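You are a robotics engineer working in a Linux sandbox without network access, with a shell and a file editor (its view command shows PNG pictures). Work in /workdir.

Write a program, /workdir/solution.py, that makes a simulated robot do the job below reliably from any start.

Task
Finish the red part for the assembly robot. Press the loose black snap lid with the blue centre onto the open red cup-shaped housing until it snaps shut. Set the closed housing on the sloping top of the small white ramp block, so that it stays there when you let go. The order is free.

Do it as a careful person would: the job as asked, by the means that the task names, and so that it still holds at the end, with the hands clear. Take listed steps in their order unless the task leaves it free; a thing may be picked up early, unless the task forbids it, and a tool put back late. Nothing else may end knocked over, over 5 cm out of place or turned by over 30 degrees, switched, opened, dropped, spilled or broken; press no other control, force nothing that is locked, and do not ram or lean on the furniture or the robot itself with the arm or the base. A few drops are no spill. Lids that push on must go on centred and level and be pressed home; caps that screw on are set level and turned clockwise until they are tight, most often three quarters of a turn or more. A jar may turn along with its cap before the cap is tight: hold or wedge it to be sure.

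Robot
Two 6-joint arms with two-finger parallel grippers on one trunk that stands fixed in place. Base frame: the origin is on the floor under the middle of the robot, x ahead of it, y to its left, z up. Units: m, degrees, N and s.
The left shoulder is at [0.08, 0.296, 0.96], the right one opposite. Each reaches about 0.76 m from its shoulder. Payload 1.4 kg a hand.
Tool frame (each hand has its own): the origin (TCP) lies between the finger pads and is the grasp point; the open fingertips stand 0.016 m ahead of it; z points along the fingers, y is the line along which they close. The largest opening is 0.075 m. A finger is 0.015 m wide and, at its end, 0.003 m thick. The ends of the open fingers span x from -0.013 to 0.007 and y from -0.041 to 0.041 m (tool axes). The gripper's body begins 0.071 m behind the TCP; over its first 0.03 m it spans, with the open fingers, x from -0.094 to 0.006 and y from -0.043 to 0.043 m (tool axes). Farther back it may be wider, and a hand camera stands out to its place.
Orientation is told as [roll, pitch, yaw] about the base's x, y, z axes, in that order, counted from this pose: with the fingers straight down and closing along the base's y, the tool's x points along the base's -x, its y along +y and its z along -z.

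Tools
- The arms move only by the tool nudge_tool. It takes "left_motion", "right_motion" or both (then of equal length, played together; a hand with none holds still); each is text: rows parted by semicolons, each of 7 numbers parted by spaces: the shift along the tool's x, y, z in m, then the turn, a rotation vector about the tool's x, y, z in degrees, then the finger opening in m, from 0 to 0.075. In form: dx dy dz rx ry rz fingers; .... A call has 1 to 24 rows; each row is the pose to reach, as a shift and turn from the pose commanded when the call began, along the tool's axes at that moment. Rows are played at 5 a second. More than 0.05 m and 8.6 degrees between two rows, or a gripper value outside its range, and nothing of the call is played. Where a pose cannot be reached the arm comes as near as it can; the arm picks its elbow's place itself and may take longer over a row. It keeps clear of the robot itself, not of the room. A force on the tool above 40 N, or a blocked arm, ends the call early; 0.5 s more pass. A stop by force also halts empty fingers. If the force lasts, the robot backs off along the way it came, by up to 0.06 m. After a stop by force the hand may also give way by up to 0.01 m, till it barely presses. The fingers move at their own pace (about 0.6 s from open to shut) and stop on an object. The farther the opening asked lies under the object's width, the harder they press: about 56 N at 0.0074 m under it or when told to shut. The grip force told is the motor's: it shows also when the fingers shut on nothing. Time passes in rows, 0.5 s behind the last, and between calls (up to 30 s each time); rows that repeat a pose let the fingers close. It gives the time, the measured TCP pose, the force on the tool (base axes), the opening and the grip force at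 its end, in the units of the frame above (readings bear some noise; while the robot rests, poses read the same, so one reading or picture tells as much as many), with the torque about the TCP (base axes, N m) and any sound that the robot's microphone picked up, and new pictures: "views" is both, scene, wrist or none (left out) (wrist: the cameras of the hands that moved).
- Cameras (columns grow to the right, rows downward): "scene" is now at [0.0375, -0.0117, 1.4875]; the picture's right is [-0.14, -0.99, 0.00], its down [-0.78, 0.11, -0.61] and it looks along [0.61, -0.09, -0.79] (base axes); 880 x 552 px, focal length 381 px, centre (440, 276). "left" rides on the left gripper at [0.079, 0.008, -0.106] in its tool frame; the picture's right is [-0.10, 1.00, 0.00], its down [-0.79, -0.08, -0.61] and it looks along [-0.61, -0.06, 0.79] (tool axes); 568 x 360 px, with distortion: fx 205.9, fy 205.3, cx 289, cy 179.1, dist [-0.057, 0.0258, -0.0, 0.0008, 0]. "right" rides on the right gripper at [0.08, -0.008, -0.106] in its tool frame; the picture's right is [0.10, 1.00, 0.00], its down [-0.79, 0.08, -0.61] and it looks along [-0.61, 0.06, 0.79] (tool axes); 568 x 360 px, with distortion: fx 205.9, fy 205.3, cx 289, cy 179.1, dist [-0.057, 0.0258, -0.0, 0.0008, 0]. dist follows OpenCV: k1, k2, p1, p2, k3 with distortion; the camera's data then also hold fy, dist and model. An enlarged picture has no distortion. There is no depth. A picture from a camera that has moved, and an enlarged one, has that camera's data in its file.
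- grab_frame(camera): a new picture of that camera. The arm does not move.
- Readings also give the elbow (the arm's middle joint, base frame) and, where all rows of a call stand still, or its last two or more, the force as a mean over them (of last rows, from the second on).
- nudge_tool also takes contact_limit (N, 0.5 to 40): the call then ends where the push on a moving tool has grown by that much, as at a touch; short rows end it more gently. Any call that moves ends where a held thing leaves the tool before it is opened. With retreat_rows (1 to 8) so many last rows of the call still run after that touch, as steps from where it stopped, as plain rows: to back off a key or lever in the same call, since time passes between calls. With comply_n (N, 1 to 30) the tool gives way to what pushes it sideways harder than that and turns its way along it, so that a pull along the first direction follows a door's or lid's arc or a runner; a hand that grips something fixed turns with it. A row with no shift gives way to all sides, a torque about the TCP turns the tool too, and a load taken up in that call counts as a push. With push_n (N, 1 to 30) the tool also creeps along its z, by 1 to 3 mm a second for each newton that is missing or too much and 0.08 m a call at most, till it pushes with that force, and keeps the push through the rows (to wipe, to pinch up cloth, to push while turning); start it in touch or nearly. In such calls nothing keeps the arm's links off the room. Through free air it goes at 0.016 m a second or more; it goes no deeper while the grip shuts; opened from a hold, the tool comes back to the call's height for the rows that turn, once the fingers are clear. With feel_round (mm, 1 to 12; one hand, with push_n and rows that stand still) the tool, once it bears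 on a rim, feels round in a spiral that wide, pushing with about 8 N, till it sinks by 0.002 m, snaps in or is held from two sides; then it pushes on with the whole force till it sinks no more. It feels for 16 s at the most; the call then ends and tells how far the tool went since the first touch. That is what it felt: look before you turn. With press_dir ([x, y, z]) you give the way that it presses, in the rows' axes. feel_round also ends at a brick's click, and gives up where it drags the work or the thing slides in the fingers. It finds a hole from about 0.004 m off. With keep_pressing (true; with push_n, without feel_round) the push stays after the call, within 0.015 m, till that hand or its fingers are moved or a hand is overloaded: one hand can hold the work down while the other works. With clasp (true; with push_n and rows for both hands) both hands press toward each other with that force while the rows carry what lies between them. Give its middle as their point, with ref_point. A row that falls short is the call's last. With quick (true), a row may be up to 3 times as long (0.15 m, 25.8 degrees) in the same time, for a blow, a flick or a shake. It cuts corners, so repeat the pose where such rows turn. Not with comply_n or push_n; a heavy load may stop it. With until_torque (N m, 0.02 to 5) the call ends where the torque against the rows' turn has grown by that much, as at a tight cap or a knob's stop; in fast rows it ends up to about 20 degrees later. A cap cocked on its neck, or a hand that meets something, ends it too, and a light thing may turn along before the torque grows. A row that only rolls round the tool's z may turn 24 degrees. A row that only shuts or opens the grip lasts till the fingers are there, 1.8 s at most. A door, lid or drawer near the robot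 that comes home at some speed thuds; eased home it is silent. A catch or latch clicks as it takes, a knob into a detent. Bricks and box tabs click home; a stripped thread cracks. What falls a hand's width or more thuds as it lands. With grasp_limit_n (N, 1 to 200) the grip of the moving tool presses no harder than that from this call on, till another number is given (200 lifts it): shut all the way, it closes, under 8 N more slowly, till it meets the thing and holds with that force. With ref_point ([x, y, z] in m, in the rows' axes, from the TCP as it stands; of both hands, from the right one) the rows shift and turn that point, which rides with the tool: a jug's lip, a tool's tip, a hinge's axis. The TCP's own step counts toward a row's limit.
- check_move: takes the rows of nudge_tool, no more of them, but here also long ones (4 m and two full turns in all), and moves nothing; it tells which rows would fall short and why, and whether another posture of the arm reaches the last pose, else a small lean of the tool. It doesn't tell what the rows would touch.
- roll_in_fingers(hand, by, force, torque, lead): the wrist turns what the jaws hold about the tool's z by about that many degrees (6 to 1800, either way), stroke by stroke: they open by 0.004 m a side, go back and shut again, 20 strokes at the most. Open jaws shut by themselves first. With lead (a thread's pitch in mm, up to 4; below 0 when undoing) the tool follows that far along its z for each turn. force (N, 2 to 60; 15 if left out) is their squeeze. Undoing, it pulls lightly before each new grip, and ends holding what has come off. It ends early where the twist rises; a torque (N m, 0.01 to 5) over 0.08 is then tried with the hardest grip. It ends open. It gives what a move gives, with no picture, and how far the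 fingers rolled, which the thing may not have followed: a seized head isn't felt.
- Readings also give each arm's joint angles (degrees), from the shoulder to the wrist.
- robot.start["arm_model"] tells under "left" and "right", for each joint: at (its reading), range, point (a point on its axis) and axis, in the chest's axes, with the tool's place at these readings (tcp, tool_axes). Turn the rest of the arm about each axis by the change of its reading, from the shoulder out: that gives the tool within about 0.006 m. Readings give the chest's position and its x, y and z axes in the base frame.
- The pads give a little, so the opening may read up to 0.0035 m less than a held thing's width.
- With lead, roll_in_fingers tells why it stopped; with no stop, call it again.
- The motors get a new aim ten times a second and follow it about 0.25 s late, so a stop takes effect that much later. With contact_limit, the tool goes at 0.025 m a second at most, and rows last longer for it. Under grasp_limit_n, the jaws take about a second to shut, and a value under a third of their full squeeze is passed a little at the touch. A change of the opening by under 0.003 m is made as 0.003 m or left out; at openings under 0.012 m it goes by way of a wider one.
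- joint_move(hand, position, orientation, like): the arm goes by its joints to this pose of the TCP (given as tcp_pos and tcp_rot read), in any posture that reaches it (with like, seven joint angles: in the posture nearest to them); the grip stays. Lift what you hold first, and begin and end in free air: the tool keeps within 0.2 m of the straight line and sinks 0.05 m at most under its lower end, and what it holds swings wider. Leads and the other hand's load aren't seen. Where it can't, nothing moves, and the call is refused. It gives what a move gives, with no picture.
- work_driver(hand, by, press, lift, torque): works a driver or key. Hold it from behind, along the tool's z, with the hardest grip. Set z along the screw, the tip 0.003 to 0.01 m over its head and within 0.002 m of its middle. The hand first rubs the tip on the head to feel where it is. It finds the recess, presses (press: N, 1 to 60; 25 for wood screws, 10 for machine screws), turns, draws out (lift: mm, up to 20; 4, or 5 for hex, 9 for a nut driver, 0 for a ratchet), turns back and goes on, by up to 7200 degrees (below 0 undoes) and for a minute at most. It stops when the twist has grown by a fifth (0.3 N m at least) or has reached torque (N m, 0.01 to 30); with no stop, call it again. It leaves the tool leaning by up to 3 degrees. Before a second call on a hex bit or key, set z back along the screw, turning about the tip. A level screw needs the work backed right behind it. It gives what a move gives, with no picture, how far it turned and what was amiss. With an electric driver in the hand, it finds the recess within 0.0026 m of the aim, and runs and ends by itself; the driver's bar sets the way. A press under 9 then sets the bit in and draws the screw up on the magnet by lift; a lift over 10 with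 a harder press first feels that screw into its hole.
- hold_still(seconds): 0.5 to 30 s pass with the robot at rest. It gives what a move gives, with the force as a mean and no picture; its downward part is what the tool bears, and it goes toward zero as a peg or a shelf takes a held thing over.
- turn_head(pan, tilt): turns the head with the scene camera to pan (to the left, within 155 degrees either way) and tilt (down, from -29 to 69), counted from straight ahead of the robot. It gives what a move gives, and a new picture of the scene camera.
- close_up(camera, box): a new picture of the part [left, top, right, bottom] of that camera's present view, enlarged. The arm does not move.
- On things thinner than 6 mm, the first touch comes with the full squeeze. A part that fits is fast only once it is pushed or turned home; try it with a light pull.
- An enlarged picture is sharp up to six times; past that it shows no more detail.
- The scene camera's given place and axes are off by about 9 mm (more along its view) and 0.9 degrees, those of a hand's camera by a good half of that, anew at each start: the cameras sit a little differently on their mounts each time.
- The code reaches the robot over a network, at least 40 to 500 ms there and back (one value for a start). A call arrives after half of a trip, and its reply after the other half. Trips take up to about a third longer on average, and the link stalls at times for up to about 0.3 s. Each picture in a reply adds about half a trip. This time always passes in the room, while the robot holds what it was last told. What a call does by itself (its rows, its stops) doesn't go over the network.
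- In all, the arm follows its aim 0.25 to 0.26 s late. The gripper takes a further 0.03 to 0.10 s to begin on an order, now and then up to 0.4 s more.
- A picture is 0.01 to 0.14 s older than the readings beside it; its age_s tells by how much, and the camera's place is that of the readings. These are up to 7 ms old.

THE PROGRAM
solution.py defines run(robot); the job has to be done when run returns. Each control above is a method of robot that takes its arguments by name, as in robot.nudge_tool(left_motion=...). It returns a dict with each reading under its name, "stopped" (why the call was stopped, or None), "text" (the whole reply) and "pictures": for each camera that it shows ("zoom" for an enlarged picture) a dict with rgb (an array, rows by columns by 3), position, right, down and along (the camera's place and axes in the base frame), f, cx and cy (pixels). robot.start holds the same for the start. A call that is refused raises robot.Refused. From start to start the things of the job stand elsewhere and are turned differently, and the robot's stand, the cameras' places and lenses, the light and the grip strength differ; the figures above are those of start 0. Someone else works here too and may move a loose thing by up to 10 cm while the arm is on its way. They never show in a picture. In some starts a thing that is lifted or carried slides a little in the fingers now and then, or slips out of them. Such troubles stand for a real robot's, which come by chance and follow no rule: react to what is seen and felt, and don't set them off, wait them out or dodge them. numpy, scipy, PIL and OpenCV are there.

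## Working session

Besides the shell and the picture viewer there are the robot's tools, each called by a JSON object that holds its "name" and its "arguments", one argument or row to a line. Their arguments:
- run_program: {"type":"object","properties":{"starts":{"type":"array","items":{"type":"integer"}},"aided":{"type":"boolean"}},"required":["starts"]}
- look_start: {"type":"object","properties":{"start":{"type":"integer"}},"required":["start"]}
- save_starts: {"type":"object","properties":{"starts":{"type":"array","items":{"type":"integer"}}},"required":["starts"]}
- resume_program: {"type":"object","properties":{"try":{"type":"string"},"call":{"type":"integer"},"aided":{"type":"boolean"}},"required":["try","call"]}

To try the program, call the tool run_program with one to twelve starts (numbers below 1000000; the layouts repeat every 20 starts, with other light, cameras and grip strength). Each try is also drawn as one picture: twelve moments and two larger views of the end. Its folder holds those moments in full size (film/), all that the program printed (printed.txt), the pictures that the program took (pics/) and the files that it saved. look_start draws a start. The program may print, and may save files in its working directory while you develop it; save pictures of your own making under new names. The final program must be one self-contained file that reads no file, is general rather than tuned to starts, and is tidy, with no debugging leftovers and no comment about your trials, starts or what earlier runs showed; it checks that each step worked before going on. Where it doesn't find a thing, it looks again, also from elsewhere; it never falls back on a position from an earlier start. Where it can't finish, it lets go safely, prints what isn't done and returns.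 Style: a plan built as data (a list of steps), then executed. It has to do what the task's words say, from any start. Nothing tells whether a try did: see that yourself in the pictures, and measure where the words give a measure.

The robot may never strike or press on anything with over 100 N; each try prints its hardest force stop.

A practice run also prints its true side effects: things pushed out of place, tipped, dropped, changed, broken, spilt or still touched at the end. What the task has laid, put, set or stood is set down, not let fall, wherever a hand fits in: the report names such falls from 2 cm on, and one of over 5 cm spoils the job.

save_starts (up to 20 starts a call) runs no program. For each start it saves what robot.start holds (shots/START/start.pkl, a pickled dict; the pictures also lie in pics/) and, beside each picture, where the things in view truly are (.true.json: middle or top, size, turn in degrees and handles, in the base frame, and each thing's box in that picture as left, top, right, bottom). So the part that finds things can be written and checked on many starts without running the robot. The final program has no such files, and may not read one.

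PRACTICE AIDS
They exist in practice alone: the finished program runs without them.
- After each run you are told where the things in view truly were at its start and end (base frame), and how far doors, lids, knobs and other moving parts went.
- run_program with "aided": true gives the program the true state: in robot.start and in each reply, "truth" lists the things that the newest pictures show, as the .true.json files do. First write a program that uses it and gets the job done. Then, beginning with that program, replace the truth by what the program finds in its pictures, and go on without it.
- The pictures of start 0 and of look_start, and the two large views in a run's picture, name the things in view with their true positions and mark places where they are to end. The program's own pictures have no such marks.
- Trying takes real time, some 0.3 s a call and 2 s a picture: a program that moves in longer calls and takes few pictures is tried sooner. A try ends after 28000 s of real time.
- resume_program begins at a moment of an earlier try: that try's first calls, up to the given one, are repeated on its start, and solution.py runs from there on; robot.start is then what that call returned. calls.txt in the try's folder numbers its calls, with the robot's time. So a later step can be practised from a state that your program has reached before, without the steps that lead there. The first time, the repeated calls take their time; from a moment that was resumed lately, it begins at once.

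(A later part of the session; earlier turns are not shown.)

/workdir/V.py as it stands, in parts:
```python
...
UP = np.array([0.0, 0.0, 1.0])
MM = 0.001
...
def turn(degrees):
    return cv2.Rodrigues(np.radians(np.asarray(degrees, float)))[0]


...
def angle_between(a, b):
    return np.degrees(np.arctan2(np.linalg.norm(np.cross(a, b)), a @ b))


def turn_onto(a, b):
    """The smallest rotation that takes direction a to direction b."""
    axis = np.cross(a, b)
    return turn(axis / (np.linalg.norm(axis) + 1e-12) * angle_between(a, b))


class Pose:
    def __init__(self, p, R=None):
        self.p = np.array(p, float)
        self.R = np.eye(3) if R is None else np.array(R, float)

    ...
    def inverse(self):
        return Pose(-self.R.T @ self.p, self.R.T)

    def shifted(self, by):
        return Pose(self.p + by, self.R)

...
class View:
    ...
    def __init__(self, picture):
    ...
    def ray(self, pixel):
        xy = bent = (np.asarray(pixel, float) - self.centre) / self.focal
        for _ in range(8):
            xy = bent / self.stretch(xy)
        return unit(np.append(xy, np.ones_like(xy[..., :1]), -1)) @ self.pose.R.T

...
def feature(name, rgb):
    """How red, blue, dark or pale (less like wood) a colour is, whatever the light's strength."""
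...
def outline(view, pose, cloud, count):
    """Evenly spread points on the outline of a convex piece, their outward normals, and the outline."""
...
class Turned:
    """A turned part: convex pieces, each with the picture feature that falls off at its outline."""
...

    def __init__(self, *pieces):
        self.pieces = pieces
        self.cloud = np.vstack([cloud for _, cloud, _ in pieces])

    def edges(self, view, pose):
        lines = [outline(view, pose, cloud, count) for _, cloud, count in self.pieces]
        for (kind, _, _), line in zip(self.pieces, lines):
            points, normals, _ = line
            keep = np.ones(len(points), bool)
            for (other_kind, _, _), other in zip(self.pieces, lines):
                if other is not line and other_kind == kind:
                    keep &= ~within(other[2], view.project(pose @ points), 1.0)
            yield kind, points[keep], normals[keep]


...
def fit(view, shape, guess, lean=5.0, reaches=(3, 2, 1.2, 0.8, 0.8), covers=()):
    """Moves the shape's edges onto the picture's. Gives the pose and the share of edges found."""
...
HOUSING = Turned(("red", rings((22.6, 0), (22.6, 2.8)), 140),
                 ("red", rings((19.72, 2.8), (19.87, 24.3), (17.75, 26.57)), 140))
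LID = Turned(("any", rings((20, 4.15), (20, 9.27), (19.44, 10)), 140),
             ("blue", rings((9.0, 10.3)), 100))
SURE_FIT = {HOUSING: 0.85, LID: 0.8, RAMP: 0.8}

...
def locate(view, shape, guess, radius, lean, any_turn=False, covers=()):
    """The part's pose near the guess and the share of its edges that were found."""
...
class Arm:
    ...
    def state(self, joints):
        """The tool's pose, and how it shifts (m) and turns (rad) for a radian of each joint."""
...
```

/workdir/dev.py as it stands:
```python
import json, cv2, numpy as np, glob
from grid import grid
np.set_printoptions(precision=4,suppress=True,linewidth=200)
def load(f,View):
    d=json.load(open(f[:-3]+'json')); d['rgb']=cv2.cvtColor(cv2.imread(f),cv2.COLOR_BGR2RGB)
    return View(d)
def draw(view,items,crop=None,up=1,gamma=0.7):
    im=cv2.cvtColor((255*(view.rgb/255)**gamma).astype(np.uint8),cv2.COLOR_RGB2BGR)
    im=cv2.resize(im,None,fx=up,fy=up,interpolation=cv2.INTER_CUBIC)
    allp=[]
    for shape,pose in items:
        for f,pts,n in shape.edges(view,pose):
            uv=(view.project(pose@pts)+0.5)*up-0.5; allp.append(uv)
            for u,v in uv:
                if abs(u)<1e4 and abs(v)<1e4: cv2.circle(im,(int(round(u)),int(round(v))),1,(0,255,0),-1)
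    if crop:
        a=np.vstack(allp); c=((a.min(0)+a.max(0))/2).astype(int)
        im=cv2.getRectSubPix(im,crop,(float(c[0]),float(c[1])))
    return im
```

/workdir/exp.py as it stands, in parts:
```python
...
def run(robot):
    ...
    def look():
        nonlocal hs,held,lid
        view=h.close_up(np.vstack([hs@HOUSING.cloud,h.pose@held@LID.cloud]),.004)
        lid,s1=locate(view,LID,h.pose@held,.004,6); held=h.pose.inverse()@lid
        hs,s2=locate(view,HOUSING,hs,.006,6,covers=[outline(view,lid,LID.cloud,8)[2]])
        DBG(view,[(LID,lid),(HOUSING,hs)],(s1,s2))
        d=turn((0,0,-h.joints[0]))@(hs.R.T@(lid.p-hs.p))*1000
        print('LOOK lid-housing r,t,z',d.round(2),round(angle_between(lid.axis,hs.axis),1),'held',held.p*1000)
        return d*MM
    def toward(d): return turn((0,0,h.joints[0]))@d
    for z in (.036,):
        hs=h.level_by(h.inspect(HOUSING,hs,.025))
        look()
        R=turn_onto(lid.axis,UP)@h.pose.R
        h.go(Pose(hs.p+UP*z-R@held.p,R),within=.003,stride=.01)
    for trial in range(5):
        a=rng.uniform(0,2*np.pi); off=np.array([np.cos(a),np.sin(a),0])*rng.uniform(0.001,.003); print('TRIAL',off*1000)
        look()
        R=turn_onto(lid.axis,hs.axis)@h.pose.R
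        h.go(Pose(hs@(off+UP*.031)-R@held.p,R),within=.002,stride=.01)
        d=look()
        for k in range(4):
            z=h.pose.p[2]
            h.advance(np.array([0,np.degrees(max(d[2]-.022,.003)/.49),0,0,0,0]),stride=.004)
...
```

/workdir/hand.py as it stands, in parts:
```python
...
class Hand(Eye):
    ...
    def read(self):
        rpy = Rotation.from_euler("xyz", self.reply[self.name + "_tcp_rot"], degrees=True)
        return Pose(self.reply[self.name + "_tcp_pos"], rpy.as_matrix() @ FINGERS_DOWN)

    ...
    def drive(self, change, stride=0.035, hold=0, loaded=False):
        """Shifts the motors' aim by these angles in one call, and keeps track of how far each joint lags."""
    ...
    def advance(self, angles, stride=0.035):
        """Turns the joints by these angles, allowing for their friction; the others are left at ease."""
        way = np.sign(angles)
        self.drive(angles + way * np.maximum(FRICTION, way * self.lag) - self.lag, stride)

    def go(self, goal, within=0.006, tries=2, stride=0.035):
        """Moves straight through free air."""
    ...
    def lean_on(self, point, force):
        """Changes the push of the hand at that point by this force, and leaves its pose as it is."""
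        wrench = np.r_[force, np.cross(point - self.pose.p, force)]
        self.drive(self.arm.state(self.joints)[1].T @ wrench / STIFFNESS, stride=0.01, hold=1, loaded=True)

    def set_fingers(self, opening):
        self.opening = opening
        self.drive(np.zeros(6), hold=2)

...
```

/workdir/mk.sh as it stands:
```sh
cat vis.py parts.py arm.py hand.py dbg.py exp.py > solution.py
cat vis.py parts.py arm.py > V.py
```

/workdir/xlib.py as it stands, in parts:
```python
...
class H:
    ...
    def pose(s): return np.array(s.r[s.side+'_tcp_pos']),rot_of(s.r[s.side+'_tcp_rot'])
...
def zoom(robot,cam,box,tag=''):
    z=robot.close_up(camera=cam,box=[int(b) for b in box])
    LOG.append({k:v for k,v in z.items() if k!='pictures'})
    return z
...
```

```bash
cd /workdir && python3 - <<'E'
s=open('vis.py').read()
s=s.replace('''    def __init__(self, *pieces):
        self.pieces = pieces
        self.cloud = np.vstack([cloud for _, cloud, _ in pieces])''','''    def __init__(self, *pieces, above=-1.0):
        self.pieces, self.above = pieces, above * MM
        self.cloud = np.vstack([cloud for _, cloud, _ in pieces])''')
s=s.replace("            keep = np.ones(len(points), bool)\n            for (other_kind","            keep = points[:, 2] > self.above\n            for (other_kind")
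open('vis.py','w').write(s)
s=open('parts.py').read()
s=s.replace('SURE_FIT = {HOUSING: 0.85, LID: 0.8,','LID_TOP = Turned(*LID.pieces, above=4.5)\nSURE_FIT = {HOUSING: 0.85, LID: 0.8, LID_TOP: 0.8,')
open('parts.py','w').write(s)
E
sh mk.sh; cat > t3.py <<'E'
from V import *
from dev import *
import sys,re
def blue_guess(v):
    m=feature('blue',v.rgb)>0.12
    n,l,st,c=cv2.connectedComponentsWithStats(m.astype(np.uint8)); k=1+np.argmax(st[1:,4]); 
    d=v.focal[0]*0.018/st[k,2]; r=v.ray(c[k]); return Pose(v.pose.p+r*d/(r@v.pose.axis)-UP*.01)
for run in sys.argv[1:]:
  fs=sorted(glob.glob(run+'/pics/*zoom.png'))[8:]
  prev=None; hs=None
  for f in fs:
    v=load(f,View)
    g=blue_guess(v) if prev is None else v.pose@prev
    t,s1=locate(v,LID_TOP,g,.006,6); prev=v.pose.inverse()@t
    l,s0=fit(v,LID,t,6,reaches=(.5,.5))
    if hs is None: hs=Pose(t.p-UP*.035,t.R)
    hs,s2=locate(v,HOUSING,hs,.02,6,covers=[outline(v,t,LID.cloud,8)[2]])
    B=turn((0,0,-35))@hs.R.T
    print(f[-12:-9],'top',(B@(t.p-hs.p)*1000).round(2),round(angle_between(t.axis,hs.axis),1),round(s1,2),' full-top',(B@(l.p-t.p)*1000).round(2),round(angle_between(l.axis,hs.axis),1),round(s0,2),'held',(prev.p*1000).round(2),round(s2,2))
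E
export OMP_NUM_THREADS=1; python3 t3.py runs/014_start44; python3 t3.py runs/011_start24 | tail -8
```

```text
026 top [ 2.12 -1.68 36.17] 0.4 0.92  full-top [ 0.26  0.04 -0.14] 0.5 0.91 held [  3.37 -17.51 137.93] 0.98
029 top [-1.28 -0.69 33.51] 0.1 0.86  full-top [ 0.22  0.03 -0.12] 0.2 0.92 held [  3.36 -17.51 137.95] 0.97
032 top [ 0.2   0.13 25.15] 0.4 0.9  full-top [-0.11 -0.02  0.04] 0.3 0.86 held [  3.38 -17.5  138.13] 0.96
034 top [ 0.18  0.12 25.15] 0.5 0.9  full-top [-0.06 -0.02  0.02] 0.4 0.85 held [  3.37 -17.5  138.07] 0.97
036 top [ 0.12  0.08 25.18] 0.7 0.88  full-top [ 0.04  0.01 -0.04] 0.6 0.84 held [  3.37 -17.49 137.95] 0.96
038 top [ 0.1   0.06 25.2 ] 0.2 0.87  full-top [-0.04 -0.01 -0.01] 0.5 0.9 held [  3.37 -17.5  137.99] 0.95
041 top [ 0.36  0.13 25.02] 0.2 0.89  full-top [-0.11 -0.03  0.02] 0.5 0.88 held [  3.39 -17.52 138.16] 0.96
043 top [ 0.32  0.11 24.99] 0.3 0.86  full-top [-0.1  -0.02  0.04] 0.3 0.8 held [  3.38 -17.5  138.12] 0.96
046 top [ 0.74  0.2  39.6 ] 0.5 0.89  full-top [ 0.2   0.02 -0.1 ] 0.4 0.9 held [  3.4  -17.51 138.06] 0.96
050 top [-0.77 -0.55 32.68] 0.3 0.88  full-top [ 0.18  0.03 -0.1 ] 0.5 0.87 held [  3.38 -17.5  137.93] 0.96
052 top [ 0.07 -0.04 23.33] 0.1 0.89  full-top [ 0.07 -0.   -0.05] 0.1 0.92 held [  3.39 -17.49 138.03] 0.94
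055 top [ 0.38  0.07 23.13] 0.1 0.93  full-top [-0.12 -0.02  0.04] 0.2 0.88 held [  3.39 -17.5  138.19] 0.95
058 top [ 1.1   0.02 35.28] 0.2 0.91  full-top [ 0.02 -0.   -0.02] 0.1 0.89 held [  3.41 -17.51 138.31] 0.96
060 top [ 2.23  0.06 32.12] 0.2 0.87  full-top [ 0.06  0.01 -0.04] 0.3 0.93 held [  3.4  -17.5  138.12] 0.95
063 top [ 2.25  0.15 25.41] 0.0 0.86  full-top [-0.27 -0.05  0.05] 0.5 0.92 held [  3.4  -17.5  138.17] 0.95
065 top [ 2.71  0.2  25.2 ] 1.0 0.89  full-top [-0.27 -0.04  0.06] 1.4 0.9 held [  3.4  -17.49 138.2 ] 0.93
067 top [ 2.64  0.21 25.27] 0.6 0.85  full-top [-0.26 -0.04  0.06] 1.0 0.88 held [  3.38 -17.49 138.11] 0.96
069 top [ 2.56  0.2  25.33] 0.6 0.89  full-top [-0.21 -0.03  0.02] 1.1 0.89 held [  3.38 -17.48 138.11] 0.95
072 top [ 2.45  0.18 25.3 ] 0.8 0.89  full-top [-0.04 -0.02 -0.05] 1.3 0.89 held [  3.37 -17.47 137.99] 0.95
074 top [ 2.33  0.18 25.32] 0.6 0.92  full-top [-0.24 -0.04  0.05] 1.0 0.91 held [  3.4  -17.45 138.14] 0.96
077 top [ 3.61  0.18 36.52] 0.3 0.9  full-top [ 0.23  0.03 -0.12] 0.4 0.92 held [  3.49 -17.47 138.13] 0.95
081 top [ 0.46 -0.89 34.1 ] 0.3 0.88  full-top [ 0.07  0.01 -0.04] 0.3 0.88 held [  3.47 -17.45 138.21] 0.96
083 top [ 0.67 -1.34 25.5 ] 0.7 0.89  full-top [-0.34 -0.03  0.13] 0.4 0.93 held [  3.47 -17.45 138.27] 0.96
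085 top [ 0.57 -1.35 25.48] 0.6 0.9  full-top [-0.23 -0.01  0.06] 0.2 0.94 held [  3.46 -17.44 138.16] 0.96
088 top [ 0.47 -1.35 25.51] 0.6 0.91  full-top [-0.16 -0.01  0.03] 0.3 0.88 held [  3.46 -17.44 138.  ] 0.97
090 top [ 0.63 -1.35 25.43] 0.3 0.9  full-top [-0.26 -0.02  0.07] 0.1 0.9 held [  3.46 -17.44 138.21] 0.97
092 top [ 0.62 -0.18 25.44] 0.2 0.93  full-top [-0.07 -0.01 -0.05] 0.6 0.92 held [  3.46 -17.43 138.13] 0.94
094 top [ 0.89 -0.11 25.28] 0.3 0.9  full-top [-0.19 -0.02  0.02] 0.7 0.93 held [  3.46 -17.44 138.37] 0.95
098 top [ 0.26 -0.12 39.56] 0.4 0.86  full-top [ 0.17  0.02 -0.09] 0.4 0.87 held [  3.47 -17.44 138.21] 0.95
101 top [-0.16  1.   31.59] 0.1 0.9  full-top [ 0.03  0.   -0.04] 0.1 0.92 held [  3.47 -17.44 138.28] 0.96
103 top [ 0.15  0.86 25.4 ] 0.5 0.9  full-top [-0.2  -0.04  0.07] 0.2 0.91 held [  3.47 -17.43 138.3 ] 0.96
106 top [ 0.23  0.9  25.39] 0.1 0.9  full-top [-0.08 -0.02 -0.03] 0.4 0.88 held [  3.47 -17.42 138.13] 0.94
108 top [ 0.35  0.89 25.26] 0.0 0.89  full-top [-0.14 -0.03  0.05] 0.2 0.95 held [  3.47 -17.42 138.14] 0.95
111 top [ 0.47  0.93 25.21] 0.2 0.86  full-top [-0.25 -0.05  0.11] 0.4 0.93 held [  3.48 -17.43 138.34] 0.95
113 top [ 0.57  0.91 25.21] 0.4 0.87  full-top [-0.29 -0.05  0.12] 0.6 0.92 held [  3.47 -17.42 138.49] 0.94
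115 top [ 0.31  0.84 25.3 ] 0.7 0.92  full-top [-0.14 -0.04  0.03] 0.9 0.89 held [  3.46 -17.41 138.24] 0.96
058 top [-1.36 -0.82 25.17] 0.8 0.8  full-top [-0.05 -0.01  0.02] 0.7 0.82 held [  8.79 -17.65 149.62] 0.96
060 top [-1.17 -0.78 25.  ] 0.8 0.81  full-top [-0.06 -0.01  0.01] 0.7 0.79 held [  8.83 -17.65 149.7 ] 0.96
063 top [-1.24 -0.81 25.08] 0.7 0.81  full-top [-0.09 -0.01  0.04] 0.6 0.82 held [  8.83 -17.65 149.7 ] 0.95
065 top [ 0.38  0.06 21.65] 0.9 0.78  full-top [-0.07 -0.01  0.03] 1.0 0.88 held [  8.82 -17.46 149.78] 0.96
067 top [ 0.37  0.06 21.64] 1.2 0.8  full-top [-0.05 -0.01  0.02] 1.3 0.89 held [  8.82 -17.46 149.78] 0.97
071 top [ 0.39  0.01 21.94] 1.0 0.81  full-top [-0.12 -0.02  0.05] 1.2 0.93 held [  8.83 -17.47 149.89] 0.96
074 top [ 0.26 -0.01 21.99] 1.2 0.87  full-top [-0.18 -0.02  0.08] 1.3 0.96 held [  8.9  -17.87 149.79] 0.95
078 top [ 0.36  0.04 21.75] 0.9 0.99  full-top [-0.12 -0.02  0.08] 0.9 0.99 held [  9.82 -30.75 157.38] 0.98
```

```bash
cd /workdir
python3 - <<'E'
s=open('exp.py').read()
s=s.replace("lid,s1=locate(view,LID,","lid,s1=locate(view,LID_TOP,")
a=s.index("    for trial in range(5):")
s=s[:a]+'''    size=.0042
    for trial in range(7):
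        a=rng.uniform(0,2*np.pi); off=np.array([np.cos(a),np.sin(a),0])*size; size-=.0005; print('TRIAL',off*1000)
        for k in range(2):
            look()
            R=turn_onto(lid.axis,hs.axis)@h.pose.R
            h.go(Pose(hs@(off+UP*.032)-R@held.p,R),within=.003,stride=.01)
        d=look()
        for k in range(4):
            h.advance(np.array([0,np.degrees(max(d[2]-.022,.003)/.49),0,0,0,0]),stride=.004)
            d=look()
            if d[2]<.026: break
        print('CONTACT',(d*1000).round(1)); f=0; snap=False
        for df in (8,6,2,2,2,2):
            h.lean_on(lid.p,-UP*df); f+=df
            if h.reply.get('heard'): snap=True; break
        print('RESULT',f,snap,h.reply['right_mean force'],h.lag.round(1)); d=look(); print('AFTER',(d*1000).round(1))
        if snap: break
        h.lean_on(lid.p,UP*f)
        h.drive(-h.lag,loaded=True)
        h.go(h.pose.shifted(UP*.012))
    try:
        for k in range(16):
            last=(f,h.lag.round(1),h.reply['right_mean force'],(h.arm.state(h.joints+h.lag)[0].p-h.arm.state(h.joints)[0].p).round(3)); h.lean_on(lid.p,-UP*1); f+=1
    except Trouble as t: print('BLOCKED after',last)
    else: h.lean_on(lid.p,UP*f)
    h.set_fingers(.056)
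'''
s=s.replace("tilt=30","tilt=31")
open('exp.py','w').write(s)
E
sh mk.sh
```

```text
(no output)
```

{"name": "run_program", "arguments": {
  "starts": [24,44,64,84]
}}

```text
start 24: the program crashed; ended at 32 s after 33 calls; force stops 0; side effects: housing red is still touched; housing red/cap is still touched; picture: runs/015_start24/film.png
truly, at the start (base frame, m): flanged housing middle [0.476, -0.007, 0.932], turned -179.0 degrees; steep ramp block middle [0.489, 0.139, 0.938], turned -36.0 degrees; card box middle [0.645, 0.338, 0.95], turned 21.0 degrees; bench scale tare button middle [0.594, -0.624, 0.939], slid to -0.0 (shut 0.0, open 0.002); snap lid middle [0.5, -0.174, 0.925], turned 0.0 degrees
truly, at the end (base frame, m): flanged housing middle [0.476, -0.007, 0.932], turned -179.0 degrees; steep ramp block middle [0.489, 0.139, 0.938], turned -36.0 degrees; snap lid middle [0.475, -0.009, 0.95], turned 19.0 degrees; card box middle [0.645, 0.338, 0.95], turned 21.0 degrees; workpiece middle [0.665, -0.344, 0.936], turned 120.0 degrees; blue kit tray middle [0.665, -0.369, 0.926], turned 0.0 degrees; workpiece middle [0.715, -0.344, 0.936], turned -160.0 degrees
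truly, parts that move: bench scale tare button slides from 0 (shut) to 2 (open) mm: -0 at the start, -0 to -0 on the way, -0 at the end; feed belt key slides from 0 (shut) to 3 (open) mm: -0 at the start, -0 to -0 on the way, -0 at the end; place key slides from 0 (shut) to 3 (open) mm: -0 at the start, -0 to -0 on the way, -0 at the end
 -4.6, -3.0] w 0.0382 53.8 
      miss r,t,z [-2.2  0.1 -3.6]
   r t21.0 at [478.5 -14.4 967.6] q [34.5 38.7 57.1 56.7 90.2 -1. ] lag [ 0.1   0.91 -0.79  0.57  0.1   0.42] F [-3.4, -3.3, -2.4] w 0.0382 54.1 
      miss r,t,z [-0.3 -0.9 -0.2]
   pic 9  [ 0.4793 -0.0134  0.948 ] lean [0.2 0.2] [ 0.4813 -0.0095  0.9157] lean [0.  0.6] [0.8  0.92]
LOOK lid-housing r,t,z [-4.17 -1.88 32.36] 0.5 held [ 8.3407  0.3279 17.7324]
   r t22.3 at [479.1 -12.5 968.1] q [34.5 39.7 55.1 58.1 89.9 -1. ] lag [ 0.    0.68  0.    0.2  -0.08  0.  ] F [-6.9, -3.5, -2.4] w 0.0382 53.4 
      miss r,t,z [1.  1.2 0.9]
   pic 10  [ 0.4796 -0.0117  0.9487] lean [0.1 0.7] [ 0.481  -0.0091  0.9157] lean [0.3 0.6] [0.82 0.94]
LOOK lid-housing r,t,z [-2.92 -0.98 32.92] 0.1 held [ 8.5052  0.3011 17.4878]
   r t24.2 at [479.6 -12.6 960.4] q [34.5 40.6 55.1 57.9 90.  -1.1] lag [ 0.    1.18  0.    0.2  -0.1   0.1 ] F [0.3, 0.6, 1.9] w 0.0382 55.0 
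   pic 11  [ 0.48   -0.0118  0.9408] lean [-0.3  1.2] [ 0.4811 -0.0097  0.9157] lean [0.1 0.7] [0.77 0.94]
LOOK lid-housing r,t,z [-2.33 -0.96 25.1 ] 0.6 held [ 8.3404  0.3267 17.7068]
CONTACT [-2.3 -1.  25.1]
   r t26.3 at [479.5 -12.5 959. ] q [34.5 40.8 55.1 58.  90.  -1.1] lag [ 0.    3.59  1.82  0.88 -0.12  0.11] F [-0.6, 0.3, 11.4] w 0.0382 53.7 
   r t27.8 at [479.6 -12.8 958. ] q [34.5 41.  55.  58.1 90.1 -1.1] lag [ 0.    5.5   3.28  1.36 -0.23  0.12] F [-5.0, -4.0, 13.4] w 0.0382 53.9 
   r t28.9 at [479.7 -12.7 957.7] q [34.6 41.  55.1 58.  90.2 -1.1] lag [-0.1   6.2   3.64  1.65 -0.34  0.12] F [-2.2, -0.9, 17.5] w 0.0382 54.6 
   r t30.0 at [479.8 -12.7 957.2] q [34.6 41.  55.2 57.9 90.4 -1.1] lag [-0.1   6.9   3.99  1.94 -0.55  0.12] F [-8.4, -4.4, 16.9] w 0.0382 54.2 
   r t31.1 at [479.8 -12.6 956.9] q [34.6 41.3 54.7 58.3 90.3 -1.1] lag [-0.1   7.3   4.94  1.73 -0.46  0.13] F [-6.9, -3.5, 19.6] w 0.0382 53.9 
   r t32.2 at [479.9 -12.7 956.1] q [34.6 41.4 54.6 58.3 90.3 -1.2] lag [-0.1   7.9   5.49  1.92 -0.47  0.23] F [-5.0, -3.2, 21.1] w 0.0382 54.5 
Traceback (most recent call last):
  File "solution.py", line 684, in run
    print('RESULT',f,snap,h.reply['right_mean force'],h.lag.round(1)); d=look(); print('AFTER',(d*1000).round(1))
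                          ~~~~~~~^^^^^^^^^^^^^^^^^^^^
KeyError: 'right_mean force'

start 44: the program crashed; ended at 31 s after 33 calls; force stops 0; side effects: housing red/cap is still touched; picture: runs/015_start44/film.png
truly, at the start (base frame, m): flanged housing middle [0.476, -0.007, 0.932], turned -179.0 degrees; steep ramp block middle [0.489, 0.139, 0.938], turned -36.0 degrees; card box middle [0.645, 0.338, 0.95], turned 21.0 degrees; bench scale tare button middle [0.594, -0.624, 0.939], slid to -0.0 (shut 0.0, open 0.002); snap lid middle [0.5, -0.174, 0.925], turned 0.0 degrees
truly, at the end (base frame, m): flanged housing middle [0.477, -0.006, 0.932], turned -179.0 degrees; steep ramp block middle [0.489, 0.139, 0.938], turned -36.0 degrees; snap lid middle [0.476, -0.011, 0.95], turned 19.0 degrees; card box middle [0.645, 0.338, 0.95], turned 21.0 degrees; workpiece middle [0.665, -0.344, 0.936], turned 120.0 degrees; blue kit tray middle [0.665, -0.369, 0.926], turned 0.0 degrees; workpiece middle [0.715, -0.344, 0.936], turned -160.0 degrees
truly, parts that move: bench scale tare button slides from 0 (shut) to 2 (open) mm: -0 at the start, -0 to -0 on the way, -0 at the end; feed belt key slides from 0 (shut) to 3 (open) mm: -0 at the start, -0 to -0 on the way, -0 at the end; place key slides from 0 (shut) to 3 (open) mm: -0 at the start, -0 to -0 on the way, -0 at the end
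2.8] w 0.0384 53.9 
      miss r,t,z [-2.   0.4 -5.6]
   r t20.0 at [478.1 -14.8 971.9] q [34.1 38.9 55.8 58.  88.6 -3.5] lag [ 0.1  -0.49 -0.39  0.06 -0.1   0.  ] F [0.3, 0.3, -2.0] w 0.0384 53.8 
      miss r,t,z [-0.9 -0.1  4.2]
   pic 9  [ 0.4791 -0.0138  0.952 ] lean [ 0.3 -0. ] [ 0.482  -0.0099  0.9165] lean [0. 0.] [0.83 0.96]
LOOK lid-housing r,t,z [-4.52 -1.52 35.51] 0.3 held [ 8.498   0.2663 18.0082]
   r t21.6 at [479.5 -15.3 967.1] q [34.1 39.3 56.1 57.5 88.9 -3.5] lag [ 0.    0.66  0.57 -0.3   0.12  0.  ] F [-1.3, -0.4, 1.4] w 0.0384 53.8 
      miss r,t,z [ 0.3 -1.4 -1.3]
   pic 10  [ 0.4805 -0.0144  0.9472] lean [-0.1  0. ] [ 0.4818 -0.0101  0.9155] lean [-0.3  0.2] [0.88 0.97]
LOOK lid-housing r,t,z [-3.68 -2.88 31.69] 0.2 held [ 8.5023  0.2724 17.9897]
   r t22.9 at [480.  -15.2 960.5] q [34.1 39.8 56.6 57.1 88.9 -3.6] lag [ 0.    1.43 -0.5   0.4   0.    0.1 ] F [-2.4, -1.5, 1.1] w 0.0384 53.4 
   pic 11  [ 0.4808 -0.0144  0.9407] lean [-0.3  0.5] [ 0.4817 -0.0098  0.9154] lean [-0.3  0.3] [0.89 0.95]
LOOK lid-housing r,t,z [-3.55 -3.3  25.26] 0.1 held [ 8.5173  0.243  17.947 ]
CONTACT [-3.5 -3.3 25.3]
   r t24.9 at [480.3 -15.1 959.3] q [34.1 40.5 55.5 57.9 88.9 -3.6] lag [ 0.    3.21  2.95 -0.01  0.03  0.12] F [-1.5, -0.9, 10.2] w 0.0384 53.7 
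   r t26.3 at [480.5 -15.3 958.3] q [34.1 40.3 56.3 57.2 89.  -3.6] lag [ 0.    5.51  3.52  1.27 -0.05  0.13] F [-0.5, 1.3, 17.4] w 0.0384 54.2 
   r t27.4 at [480.5 -15.3 957.8] q [34.1 40.5 56.  57.4 89.1 -3.6] lag [ 0.    6.01  4.27  1.26 -0.14  0.13] F [-4.0, -2.2, 15.9] w 0.0384 54.1 
   r t28.4 at [480.7 -15.4 957.3] q [34.1 40.3 56.5 57.  89.1 -3.7] lag [ 0.    6.91  4.23  1.85 -0.14  0.24] F [-2.7, -0.6, 19.8] w 0.0384 53.3 
   r t29.5 at [480.8 -15.2 956.9] q [34.2 40.4 56.3 57.1 89.2 -3.7] lag [-0.1   7.51  4.88  1.95 -0.23  0.24] F [-4.0, -1.4, 21.0] w 0.0384 53.3 
   r t30.5 at [480.7 -15.  956.6] q [34.2 40.8 55.6 57.7 89.2 -3.7] lag [-0.1   7.81  6.04  1.54 -0.23  0.25] F [-7.0, -2.9, 21.7] w 0.0384 54.1 
Traceback (most recent call last):
  File "solution.py", line 684, in run
    print('RESULT',f,snap,h.reply['right_mean force'],h.lag.round(1)); d=look(); print('AFTER',(d*1000).round(1))
                          ~~~~~~~^^^^^^^^^^^^^^^^^^^^
KeyError: 'right_mean force'

start 64: the program crashed; ended at 27 s after 31 calls; force stops 0; side effects: housing red is still touched; housing red/cap is still touched; picture: runs/015_start64/film.png
truly, at the start (base frame, m): flanged housing middle [0.476, -0.007, 0.932], turned -179.0 degrees; steep ramp block middle [0.489, 0.139, 0.938], turned -36.0 degrees; card box middle [0.645, 0.338, 0.95], turned 21.0 degrees; bench scale tare button middle [0.594, -0.624, 0.939], slid to -0.0 (shut 0.0, open 0.002); snap lid middle [0.5, -0.174, 0.925], turned 0.0 degrees
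truly, at the end (base frame, m): flanged housing middle [0.479, -0.005, 0.933], turned -179.0 degrees; steep ramp block middle [0.489, 0.139, 0.938], turned -36.0 degrees; snap lid middle [0.482, -0.008, 0.95], turned 20.0 degrees; card box middle [0.645, 0.338, 0.95], turned 21.0 degrees; workpiece middle [0.665, -0.344, 0.936], turned 120.0 degrees; blue kit tray middle [0.665, -0.369, 0.926], turned 0.0 degrees; workpiece middle [0.715, -0.344, 0.936], turned -160.0 degrees
truly, parts that move: bench scale tare button slides from 0 (shut) to 2 (open) mm: -0 at the start, -0 to -0 on the way, -0 at the end; feed belt key slides from 0 (shut) to 3 (open) mm: -0 at the start, -0 to -0 on the way, -0 at the end; place key slides from 0 (shut) to 3 (open) mm: -0 at the start, -0 to -0 on the way, -0 at the end
0.6, -1.2] w 0.0383 53.7 
      miss r,t,z [-0.3 -1.2 -1.8]
   pic 9  [ 0.4853 -0.0126  0.9461] lean [ 0.3 -0.2] [ 0.4819 -0.0098  0.9163] lean [0.3 0.2] [0.76 0.94]
LOOK lid-housing r,t,z [ 1.29 -4.06 29.8 ] 0.4 held [ 7.8355  0.3191 17.8509]
   r t16.9 at [484.3 -12.9 970.7] q [34.1 40.8 52.8 59.1 89.8 -0.8] lag [ 0.    0.69  0.3  -0.16 -0.21 -0.  ] F [-2.4, -0.5, 0.3] w 0.0383 53.8 
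      miss r,t,z [0.6 0.6 3. ]
   r t18.0 at [483.5 -13.  965.4] q [34.2 40.7 54.1 58.1 89.9 -0.8] lag [-0.1   0.1   0.13  0.04 -0.1   0.  ] F [6.8, 4.9, 2.9] w 0.0383 53.6 
      miss r,t,z [-0.1  1.  -2.3]
   pic 10  [ 0.4849 -0.0115  0.946 ] lean [0.2 0.3] [ 0.4818 -0.0092  0.9167] lean [ 0.2 -0.1] [0.86 0.94]
LOOK lid-housing r,t,z [ 1.34 -3.58 29.3 ] 0.4 held [ 7.7803  0.312  17.8995]
   r t19.5 at [482.3 -12.9 960.4] q [34.3 41.1 54.4 58.1 89.9 -0.8] lag [-0.1   1.25 -0.3   0.    0.    0.  ] F [-2.2, -0.6, 2.9] w 0.0383 53.8 
   pic 11  [ 0.4834 -0.0116  0.941 ] lean [-0.2  0.7] [ 0.4808 -0.0089  0.9156] lean [0.2 0.2] [0.76 0.92]
LOOK lid-housing r,t,z [ 0.56 -3.6  25.42] 0.7 held [ 7.8678  0.3047 17.7891]
CONTACT [ 0.6 -3.6 25.4]
   r t21.4 at [485.2 -12.5 959.1] q [34.1 41.5 54.  57.8 90.  -0.8] lag [ 0.1   3.45  1.93  1.09 -0.1   0.  ] F [-0.6, 0.3, 11.1] w 0.0383 53.9 
   r t22.8 at [485.  -11.9 958.1] q [34.2 41.7 53.9 57.8 90.  -0.9] lag [ 0.    5.36  3.39  1.67 -0.06  0.08] F [-4.1, -1.9, 14.9] w 0.0385 54.1 
   r t23.8 at [485.1 -12.  957.6] q [34.2 41.7 54.2 57.6 90.  -0.9] lag [ 0.    6.07  3.54  2.07 -0.06  0.08] F [-5.2, -2.7, 16.5] w 0.0385 54.0 
   r t24.8 at [485.3 -12.  957.1] q [34.2 42.2 53.2 58.3 90.1 -0.9] lag [ 0.    6.27  5.    1.56 -0.15  0.08] F [-3.9, -1.7, 18.9] w 0.0385 53.8 
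   r t25.8 at [485.5 -12.2 956.7] q [34.2 42.1 53.5 58.1 90.1 -0.9] lag [ 0.    7.08  5.15  1.94 -0.15  0.08] F [-5.3, -3.2, 20.3] w 0.0385 53.9 
   r t26.8 at [485.4 -12.4 956.2] q [34.2 42.  53.9 57.8 90.  -0.9] lag [ 0.    7.88  5.2   2.43 -0.04  0.07] F [-5.9, -2.6, 22.3] w 0.0385 54.0 
Traceback (most recent call last):
  File "solution.py", line 684, in run
    print('RESULT',f,snap,h.reply['right_mean force'],h.lag.round(1)); d=look(); print('AFTER',(d*1000).round(1))
                          ~~~~~~~^^^^^^^^^^^^^^^^^^^^
KeyError: 'right_mean force'

start 84: the program crashed; ended at 37 s after 34 calls; force stops 0; side effects: housing red is still touched; housing red/cap is still touched; picture: runs/015_start84/film.png
truly, at the start (base frame, m): flanged housing middle [0.476, -0.007, 0.932], turned -179.0 degrees; steep ramp block middle [0.489, 0.139, 0.938], turned -36.0 degrees; card box middle [0.645, 0.338, 0.95], turned 21.0 degrees; bench scale tare button middle [0.594, -0.624, 0.939], slid to -0.0 (shut 0.0, open 0.002); snap lid middle [0.5, -0.174, 0.925], turned 0.0 degrees
truly, at the end (base frame, m): flanged housing middle [0.478, -0.006, 0.932], turned -179.0 degrees; steep ramp block middle [0.489, 0.139, 0.938], turned -36.0 degrees; snap lid middle [0.479, -0.003, 0.95], turned 19.0 degrees; card box middle [0.645, 0.338, 0.95], turned 21.0 degrees; workpiece middle [0.665, -0.344, 0.936], turned 120.0 degrees; blue kit tray middle [0.665, -0.369, 0.926], turned 0.0 degrees; workpiece middle [0.715, -0.344, 0.936], turned -160.0 degrees
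truly, parts that move: bench scale tare button slides from 0 (shut) to 2 (open) mm: -0 at the start, -0 to -0 on the way, -0 at the end; feed belt key slides from 0 (shut) to 3 (open) mm: -0 at the start, -0 to -0 on the way, -0 at the end; place key slides from 0 (shut) to 3 (open) mm: -0 at the start, -0 to -0 on the way, -0 at the end
7  0.1  -0.28 -0.16  0.2 ] F [1.0, 1.6, 0.7] w 0.0384 53.7 
      miss r,t,z [ 0.7 -0.5 -2.5]
   pic 9  [ 0.4836 -0.0067  0.9456] lean [0.3 0.5] [ 0.4812 -0.0097  0.9163] lean [0.4 0.4] [0.84 0.92]
LOOK lid-housing r,t,z [ 3.62  1.38 29.3 ] 0.1 held [ 7.2825  0.1081 17.9672]
   r t25.1 at [480.   -7.5 971.7] q [34.6 42.3 49.7 61.6 89.4  0.5] lag [ 0.23 -0.22 -0.56  0.31  0.    0.09] F [9.5, 7.1, 3.5] w 0.0384 53.5 
      miss r,t,z [-0.9  0.1  4.1]
   r t26.3 at [482.3  -7.5 971.2] q [34.5 42.4 49.8 61.1 89.5  0.1] lag [ 0.1   1.3  -0.85  0.5  -0.1  -0.17] F [2.3, 1.6, 3.0] w 0.0384 54.3 
      miss r,t,z [ 1.  -1.2  3.6]
   pic 10  [ 0.4839 -0.0061  0.9521] lean [ 0.7 -0.1] [ 0.4813 -0.0094  0.9163] lean [0.3 0.3] [0.82 0.92]
LOOK lid-housing r,t,z [ 3.95  1.5  35.76] 0.5 held [ 7.3511  0.0917 17.8062]
   r t28.6 at [483.3  -8.2 960.1] q [34.4 43.9 49.5 61.4 89.4 -0.1] lag [ 0.1   1.41  0.3  -0.3   0.1   0.2 ] F [-8.9, -5.5, 0.0] w 0.0384 53.8 
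   pic 11  [ 0.4847 -0.007   0.9408] lean [-0.1  1. ] [ 0.4824 -0.0101  0.9157] lean [-0.6  1.3] [0.8  0.85]
LOOK lid-housing r,t,z [ 3.    1.37 25.2 ] 0.6 held [ 7.2497  0.0926 17.9589]
CONTACT [ 3.   1.4 25.2]
   r t30.9 at [483.6  -8.1 958.7] q [34.4 43.9 49.6 61.1 89.5 -0.1] lag [0.1  3.94 1.99 0.74 0.08 0.18] F [-0.5, -0.2, 12.3] w 0.0384 53.8 
   r t32.5 at [483.4  -8.2 957.3] q [34.4 43.6 50.5 60.5 89.5 -0.1] lag [0.1  6.38 2.44 1.9  0.13 0.17] F [-6.2, -4.2, 13.7] w 0.0384 53.9 
   r t33.7 at [483.4  -8.2 956.9] q [34.5 43.8 50.3 60.6 89.6 -0.1] lag [0.   6.89 3.09 1.98 0.05 0.16] F [-5.8, -3.8, 18.1] w 0.0384 54.1 
   r t34.9 at [483.4  -8.2 956.6] q [34.4 43.7 50.6 60.4 89.6 -0.1] lag [0.1  7.7  3.23 2.37 0.06 0.16] F [-4.0, -1.5, 20.2] w 0.0384 54.1 
   r t36.1 at [482.9  -8.7 955.4] q [34.5 43.8 50.7 60.5 89.6 -0.1] lag [0.   8.31 3.58 2.45 0.08 0.15] F [-3.8, -2.7, 21.6] w 0.0384 54.4 
   r t37.3 at [482.4  -8.7 953.6] q [34.5 43.9 50.7 60.6 89.6 -0.1] lag [0.   8.92 4.03 2.54 0.1  0.15] F [-4.6, -2.8, 24.5] w 0.0384 53.8 
Traceback (most recent call last):
  File "solution.py", line 684, in run
    print('RESULT',f,snap,h.reply['right_mean force'],h.lag.round(1)); d=look(); print('AFTER',(d*1000).round(1))
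                          ~~~~~~~^^^^^^^^^^^^^^^^^^^^
KeyError: 'right_mean force'
```

```bash
cd /workdir && sed -i "s/h.reply\['right_mean force'\]/h.reply['right_wrist_force']/g" exp.py && cat >> dbg.py <<'E'
_LOG=open('log.txt','w')
import builtins
def print(*a,**k): builtins.print(*a,file=_LOG,flush=True)
E
sed -i 's/size=.0042/size=.003/; s/size-=.0005/size-=.0004/' exp.py; sh mk.sh
```

```text
(no output)
```

{"name": "run_program", "arguments": {
  "starts": [24,44,64,84]
}}

```text
start 24: the program ran to its end; ended at 124 s after 118 calls; force stops 0; side effects: none; picture: runs/016_start24/film.png
truly, at the start (base frame, m): flanged housing middle [0.476, -0.007, 0.932], turned -179.0 degrees; steep ramp block middle [0.489, 0.139, 0.938], turned -36.0 degrees; card box middle [0.645, 0.338, 0.95], turned 21.0 degrees; bench scale tare button middle [0.594, -0.624, 0.939], slid to -0.0 (shut 0.0, open 0.002); snap lid middle [0.5, -0.174, 0.925], turned 0.0 degrees
truly, at the end (base frame, m): flanged housing middle [0.49, 0.003, 0.932], turned -178.0 degrees; steep ramp block middle [0.489, 0.139, 0.938], turned -36.0 degrees; snap lid middle [0.49, 0.003, 0.947], turned 20.0 degrees; card box middle [0.645, 0.338, 0.95], turned 21.0 degrees; workpiece middle [0.665, -0.344, 0.936], turned 120.0 degrees; blue kit tray middle [0.665, -0.369, 0.926], turned 0.0 degrees; workpiece middle [0.715, -0.344, 0.936], turned -160.0 degrees
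truly, parts that move: bench scale tare button slides from 0 (shut) to 2 (open) mm: -0 at the start, -0 to -0 on the way, -0 at the end; feed belt key slides from 0 (shut) to 3 (open) mm: -0 at the start, -0 to -0 on the way, -0 at the end; place key slides from 0 (shut) to 3 (open) mm: -0 at the start, -0 to -0 on the way, -0 at the end

start 44: the program ran to its end; ended at 96 s after 98 calls; force stops 0; side effects: none; picture: runs/016_start44/film.png
truly, at the start (base frame, m): flanged housing middle [0.476, -0.007, 0.932], turned -179.0 degrees; steep ramp block middle [0.489, 0.139, 0.938], turned -36.0 degrees; card box middle [0.645, 0.338, 0.95], turned 21.0 degrees; bench scale tare button middle [0.594, -0.624, 0.939], slid to -0.0 (shut 0.0, open 0.002); snap lid middle [0.5, -0.174, 0.925], turned 0.0 degrees
truly, at the end (base frame, m): flanged housing middle [0.485, 0.0, 0.932], turned 179.0 degrees; steep ramp block middle [0.489, 0.139, 0.938], turned -36.0 degrees; snap lid middle [0.485, 0.0, 0.947], turned 21.0 degrees; card box middle [0.645, 0.338, 0.95], turned 21.0 degrees; workpiece middle [0.665, -0.344, 0.936], turned 120.0 degrees; blue kit tray middle [0.665, -0.369, 0.926], turned 0.0 degrees; workpiece middle [0.715, -0.344, 0.936], turned -160.0 degrees
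truly, parts that move: bench scale tare button slides from 0 (shut) to 2 (open) mm: -0 at the start, -0 to -0 on the way, -0 at the end; feed belt key slides from 0 (shut) to 3 (open) mm: -0 at the start, -0 to -0 on the way, -0 at the end; place key slides from 0 (shut) to 3 (open) mm: -0 at the start, -0 to -0 on the way, -0 at the end

start 64: the program ran to its end; ended at 124 s after 129 calls; force stops 0; side effects: none; picture: runs/016_start64/film.png
truly, at the start (base frame, m): flanged housing middle [0.476, -0.007, 0.932], turned -179.0 degrees; steep ramp block middle [0.489, 0.139, 0.938], turned -36.0 degrees; card box middle [0.645, 0.338, 0.95], turned 21.0 degrees; bench scale tare button middle [0.594, -0.624, 0.939], slid to -0.0 (shut 0.0, open 0.002); snap lid middle [0.5, -0.174, 0.925], turned 0.0 degrees
truly, at the end (base frame, m): flanged housing middle [0.497, 0.005, 0.932], turned -177.0 degrees; steep ramp block middle [0.489, 0.139, 0.938], turned -36.0 degrees; snap lid middle [0.497, 0.005, 0.947], turned 20.0 degrees; card box middle [0.645, 0.338, 0.95], turned 21.0 degrees; workpiece middle [0.665, -0.344, 0.936], turned 120.0 degrees; blue kit tray middle [0.665, -0.369, 0.926], turned 0.0 degrees; workpiece middle [0.715, -0.344, 0.936], turned -160.0 degrees
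truly, parts that move: bench scale tare button slides from 0 (shut) to 2 (open) mm: -0 at the start, -0 to -0 on the way, -0 at the end; feed belt key slides from 0 (shut) to 3 (open) mm: -0 at the start, -0 to -0 on the way, -0 at the end; place key slides from 0 (shut) to 3 (open) mm: -0 at the start, -0 to -0 on the way, -0 at the end

start 84: the program ran to its end; ended at 91 s after 81 calls; force stops 0; side effects: none; picture: runs/016_start84/film.png
truly, at the start (base frame, m): flanged housing middle [0.476, -0.007, 0.932], turned -179.0 degrees; steep ramp block middle [0.489, 0.139, 0.938], turned -36.0 degrees; card box middle [0.645, 0.338, 0.95], turned 21.0 degrees; bench scale tare button middle [0.594, -0.624, 0.939], slid to -0.0 (shut 0.0, open 0.002); snap lid middle [0.5, -0.174, 0.925], turned 0.0 degrees
truly, at the end (base frame, m): flanged housing middle [0.485, 0.0, 0.932], turned -179.0 degrees; steep ramp block middle [0.489, 0.139, 0.938], turned -36.0 degrees; snap lid middle [0.485, 0.0, 0.947], turned 21.0 degrees; card box middle [0.645, 0.338, 0.95], turned 21.0 degrees; workpiece middle [0.665, -0.344, 0.936], turned 120.0 degrees; blue kit tray middle [0.665, -0.369, 0.926], turned 0.0 degrees; workpiece middle [0.715, -0.344, 0.936], turned -160.0 degrees
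truly, parts that move: bench scale tare button slides from 0 (shut) to 2 (open) mm: -0 at the start, -0 to -0 on the way, -0 at the end; feed belt key slides from 0 (shut) to 3 (open) mm: -0 at the start, -0 to -0 on the way, -0 at the end; place key slides from 0 (shut) to 3 (open) mm: -0 at the start, -0 to -0 on the way, -0 at the end
```

```bash
cd /workdir && for d in runs/016*; do echo == $d; grep -E "CONTACT|RESULT|AFTER|BLOCKED" $d/log.txt | tr '\n' ' ' | sed 's/CONTACT/\nCONTACT/g; s/BLOCKED/\nBLOCKED/' | tr -s ' '; echo; done
```

```text
== runs/016_start24

CONTACT [ 2.2 -2.1 25.4] RESULT 22 False [-2.9, -2.4, 22.1] [ 0. 8.1 5. 2.5 -0.1 0.1] AFTER [ 2.5 -2. 25. ] 
CONTACT [ 0.4 4.3 25.2] RESULT 22 False [-5.6, -3.3, 22.4] [0. 8.8 3.6 3.5 0.2 0.1] AFTER [ 0.5 4.3 25. ] 
CONTACT [-4.1 -2.1 25.2] RESULT 22 False [-3.8, -2.0, 23.6] [-0.2 8.4 4.5 2. -0.6 0.1] AFTER [-3.7 -2.1 24.9] 
CONTACT [-2.1 -1.3 25.1] RESULT 22 False [-3.8, -2.9, 23.3] [ 0. 8.5 4.3 2.2 -0.5 0.2] AFTER [-1.7 -1.3 24.8] 
CONTACT [ 0.3 0.1 23.5] RESULT 16 True [-5.0, -2.7, 14.9] [ 0. 6. 3.4 1.5 -0.2 0.1] AFTER [ 0.6 0.1 21.7] 
BLOCKED after (29, array([ 0. , 10.1, 5.3, 3.3, -0.1, 0.1]), [-4.1, -2.6, 27.8], array([-0.04 , -0.027, -0.111])) 
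== runs/016_start44

CONTACT [ 1. -2.2 25.5] RESULT 22 False [-4.6, -3.2, 21.7] [-0.2 8.4 4.2 3.1 -0.2 0.2] AFTER [ 1.1 -2.2 24.9] 
CONTACT [ 1. 2.1 25.2] RESULT 22 False [-3.1, -2.7, 23.1] [0. 8.4 4.1 2.3 0.1 0.2] AFTER [ 1. 2.2 25. ] 
CONTACT [-3.2 -4.1 25.3] RESULT 22 False [-6.9, -4.6, 21.9] [ 0. 9. 2.9 2.9 -0.4 0.3] AFTER [-3.1 -4.1 25. ] 
CONTACT [-1.7 0.7 25.1] RESULT 20 True [-3.2, -1.9, 19.2] [0.1 7.3 4.1 2.1 0.3 0. ] AFTER [ 0.4 0. 21.8] 
BLOCKED after (30, array([ 0. , 10. , 6.1, 2.7, 0.2, 0.1]), [-3.8, -2.4, 28.3], array([-0.039, -0.028, -0.111])) 
== runs/016_start64

CONTACT [ 1.5 2.6 25.2] RESULT 22 False [-3.9, -3.5, 24.4] [-0.1 7.7 5.5 2.6 0.1 -0.1] AFTER [ 1.7 2.6 24.8] 
CONTACT [-3.7 -3.3 25.3] RESULT 22 False [-5.4, -3.1, 22.8] [-0.2 8.1 5.1 2.5 -0.6 0.2] AFTER [-3.5 -3.3 25.1] 
CONTACT [-0.4 3.4 25.1] RESULT 22 False [-4.1, -2.3, 23.3] [-0.1 9. 3. 3.6 -0. 0.1] AFTER [-0.9 3.4 24.8] 
CONTACT [-1.6 -3.1 25.3] RESULT 22 False [-2.7, 0.9, 23.8] [-0.1 8.6 4.4 2.5 -0.9 0.1] AFTER [-1.3 -3.1 25. ] 
CONTACT [ 1. -1.9 25.4] RESULT 22 False [-4.0, -2.8, 22.0] [-0.1 9.2 3.1 3.9 -0.3 0.1] AFTER [ 1.1 -1.9 25. ] 
CONTACT [-0.2 -0.8 25.2] RESULT 16 True [-6.2, -4.9, 14.2] [ 0. 7.4 2.7 1.9 -0.4 0. ] AFTER [ 0.3 -0. 22. ] 
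BLOCKED after (28, array([ 0.1, 11.3, 4.3, 3.2, -0.4, 0.2]), [-3.1, -1.3, 26.4], array([-0.038, -0.023, -0.116])) 
== runs/016_start84

CONTACT [ 4.3 1. 25.6] RESULT 22 False [-4.7, -3.4, 22.7] [ 0.1 8.4 4. 2.9 -0.1 0.1] AFTER [ 4.7 0.9 25. ] 
CONTACT [ 1.6 3.5 25.1] RESULT 22 False [-4.3, -2.1, 22.0] [ 0.1 8.3 4.4 2.4 -0. 0.1] AFTER [ 1.7 3.5 24.9] 
CONTACT [-0.8 0.7 25.2] RESULT 14 True [0.6, 0.5, 17.2] [0.1 5.5 2.4 1.6 0.2 0.1] AFTER [ 0.3 -0. 21.9] 
BLOCKED after (28, array([0.1, 9.8, 4.7, 3.2, 0. , 0.1]), [-3.8, -2.7, 28.1], array([-0.037, -0.024, -0.104])) 
```

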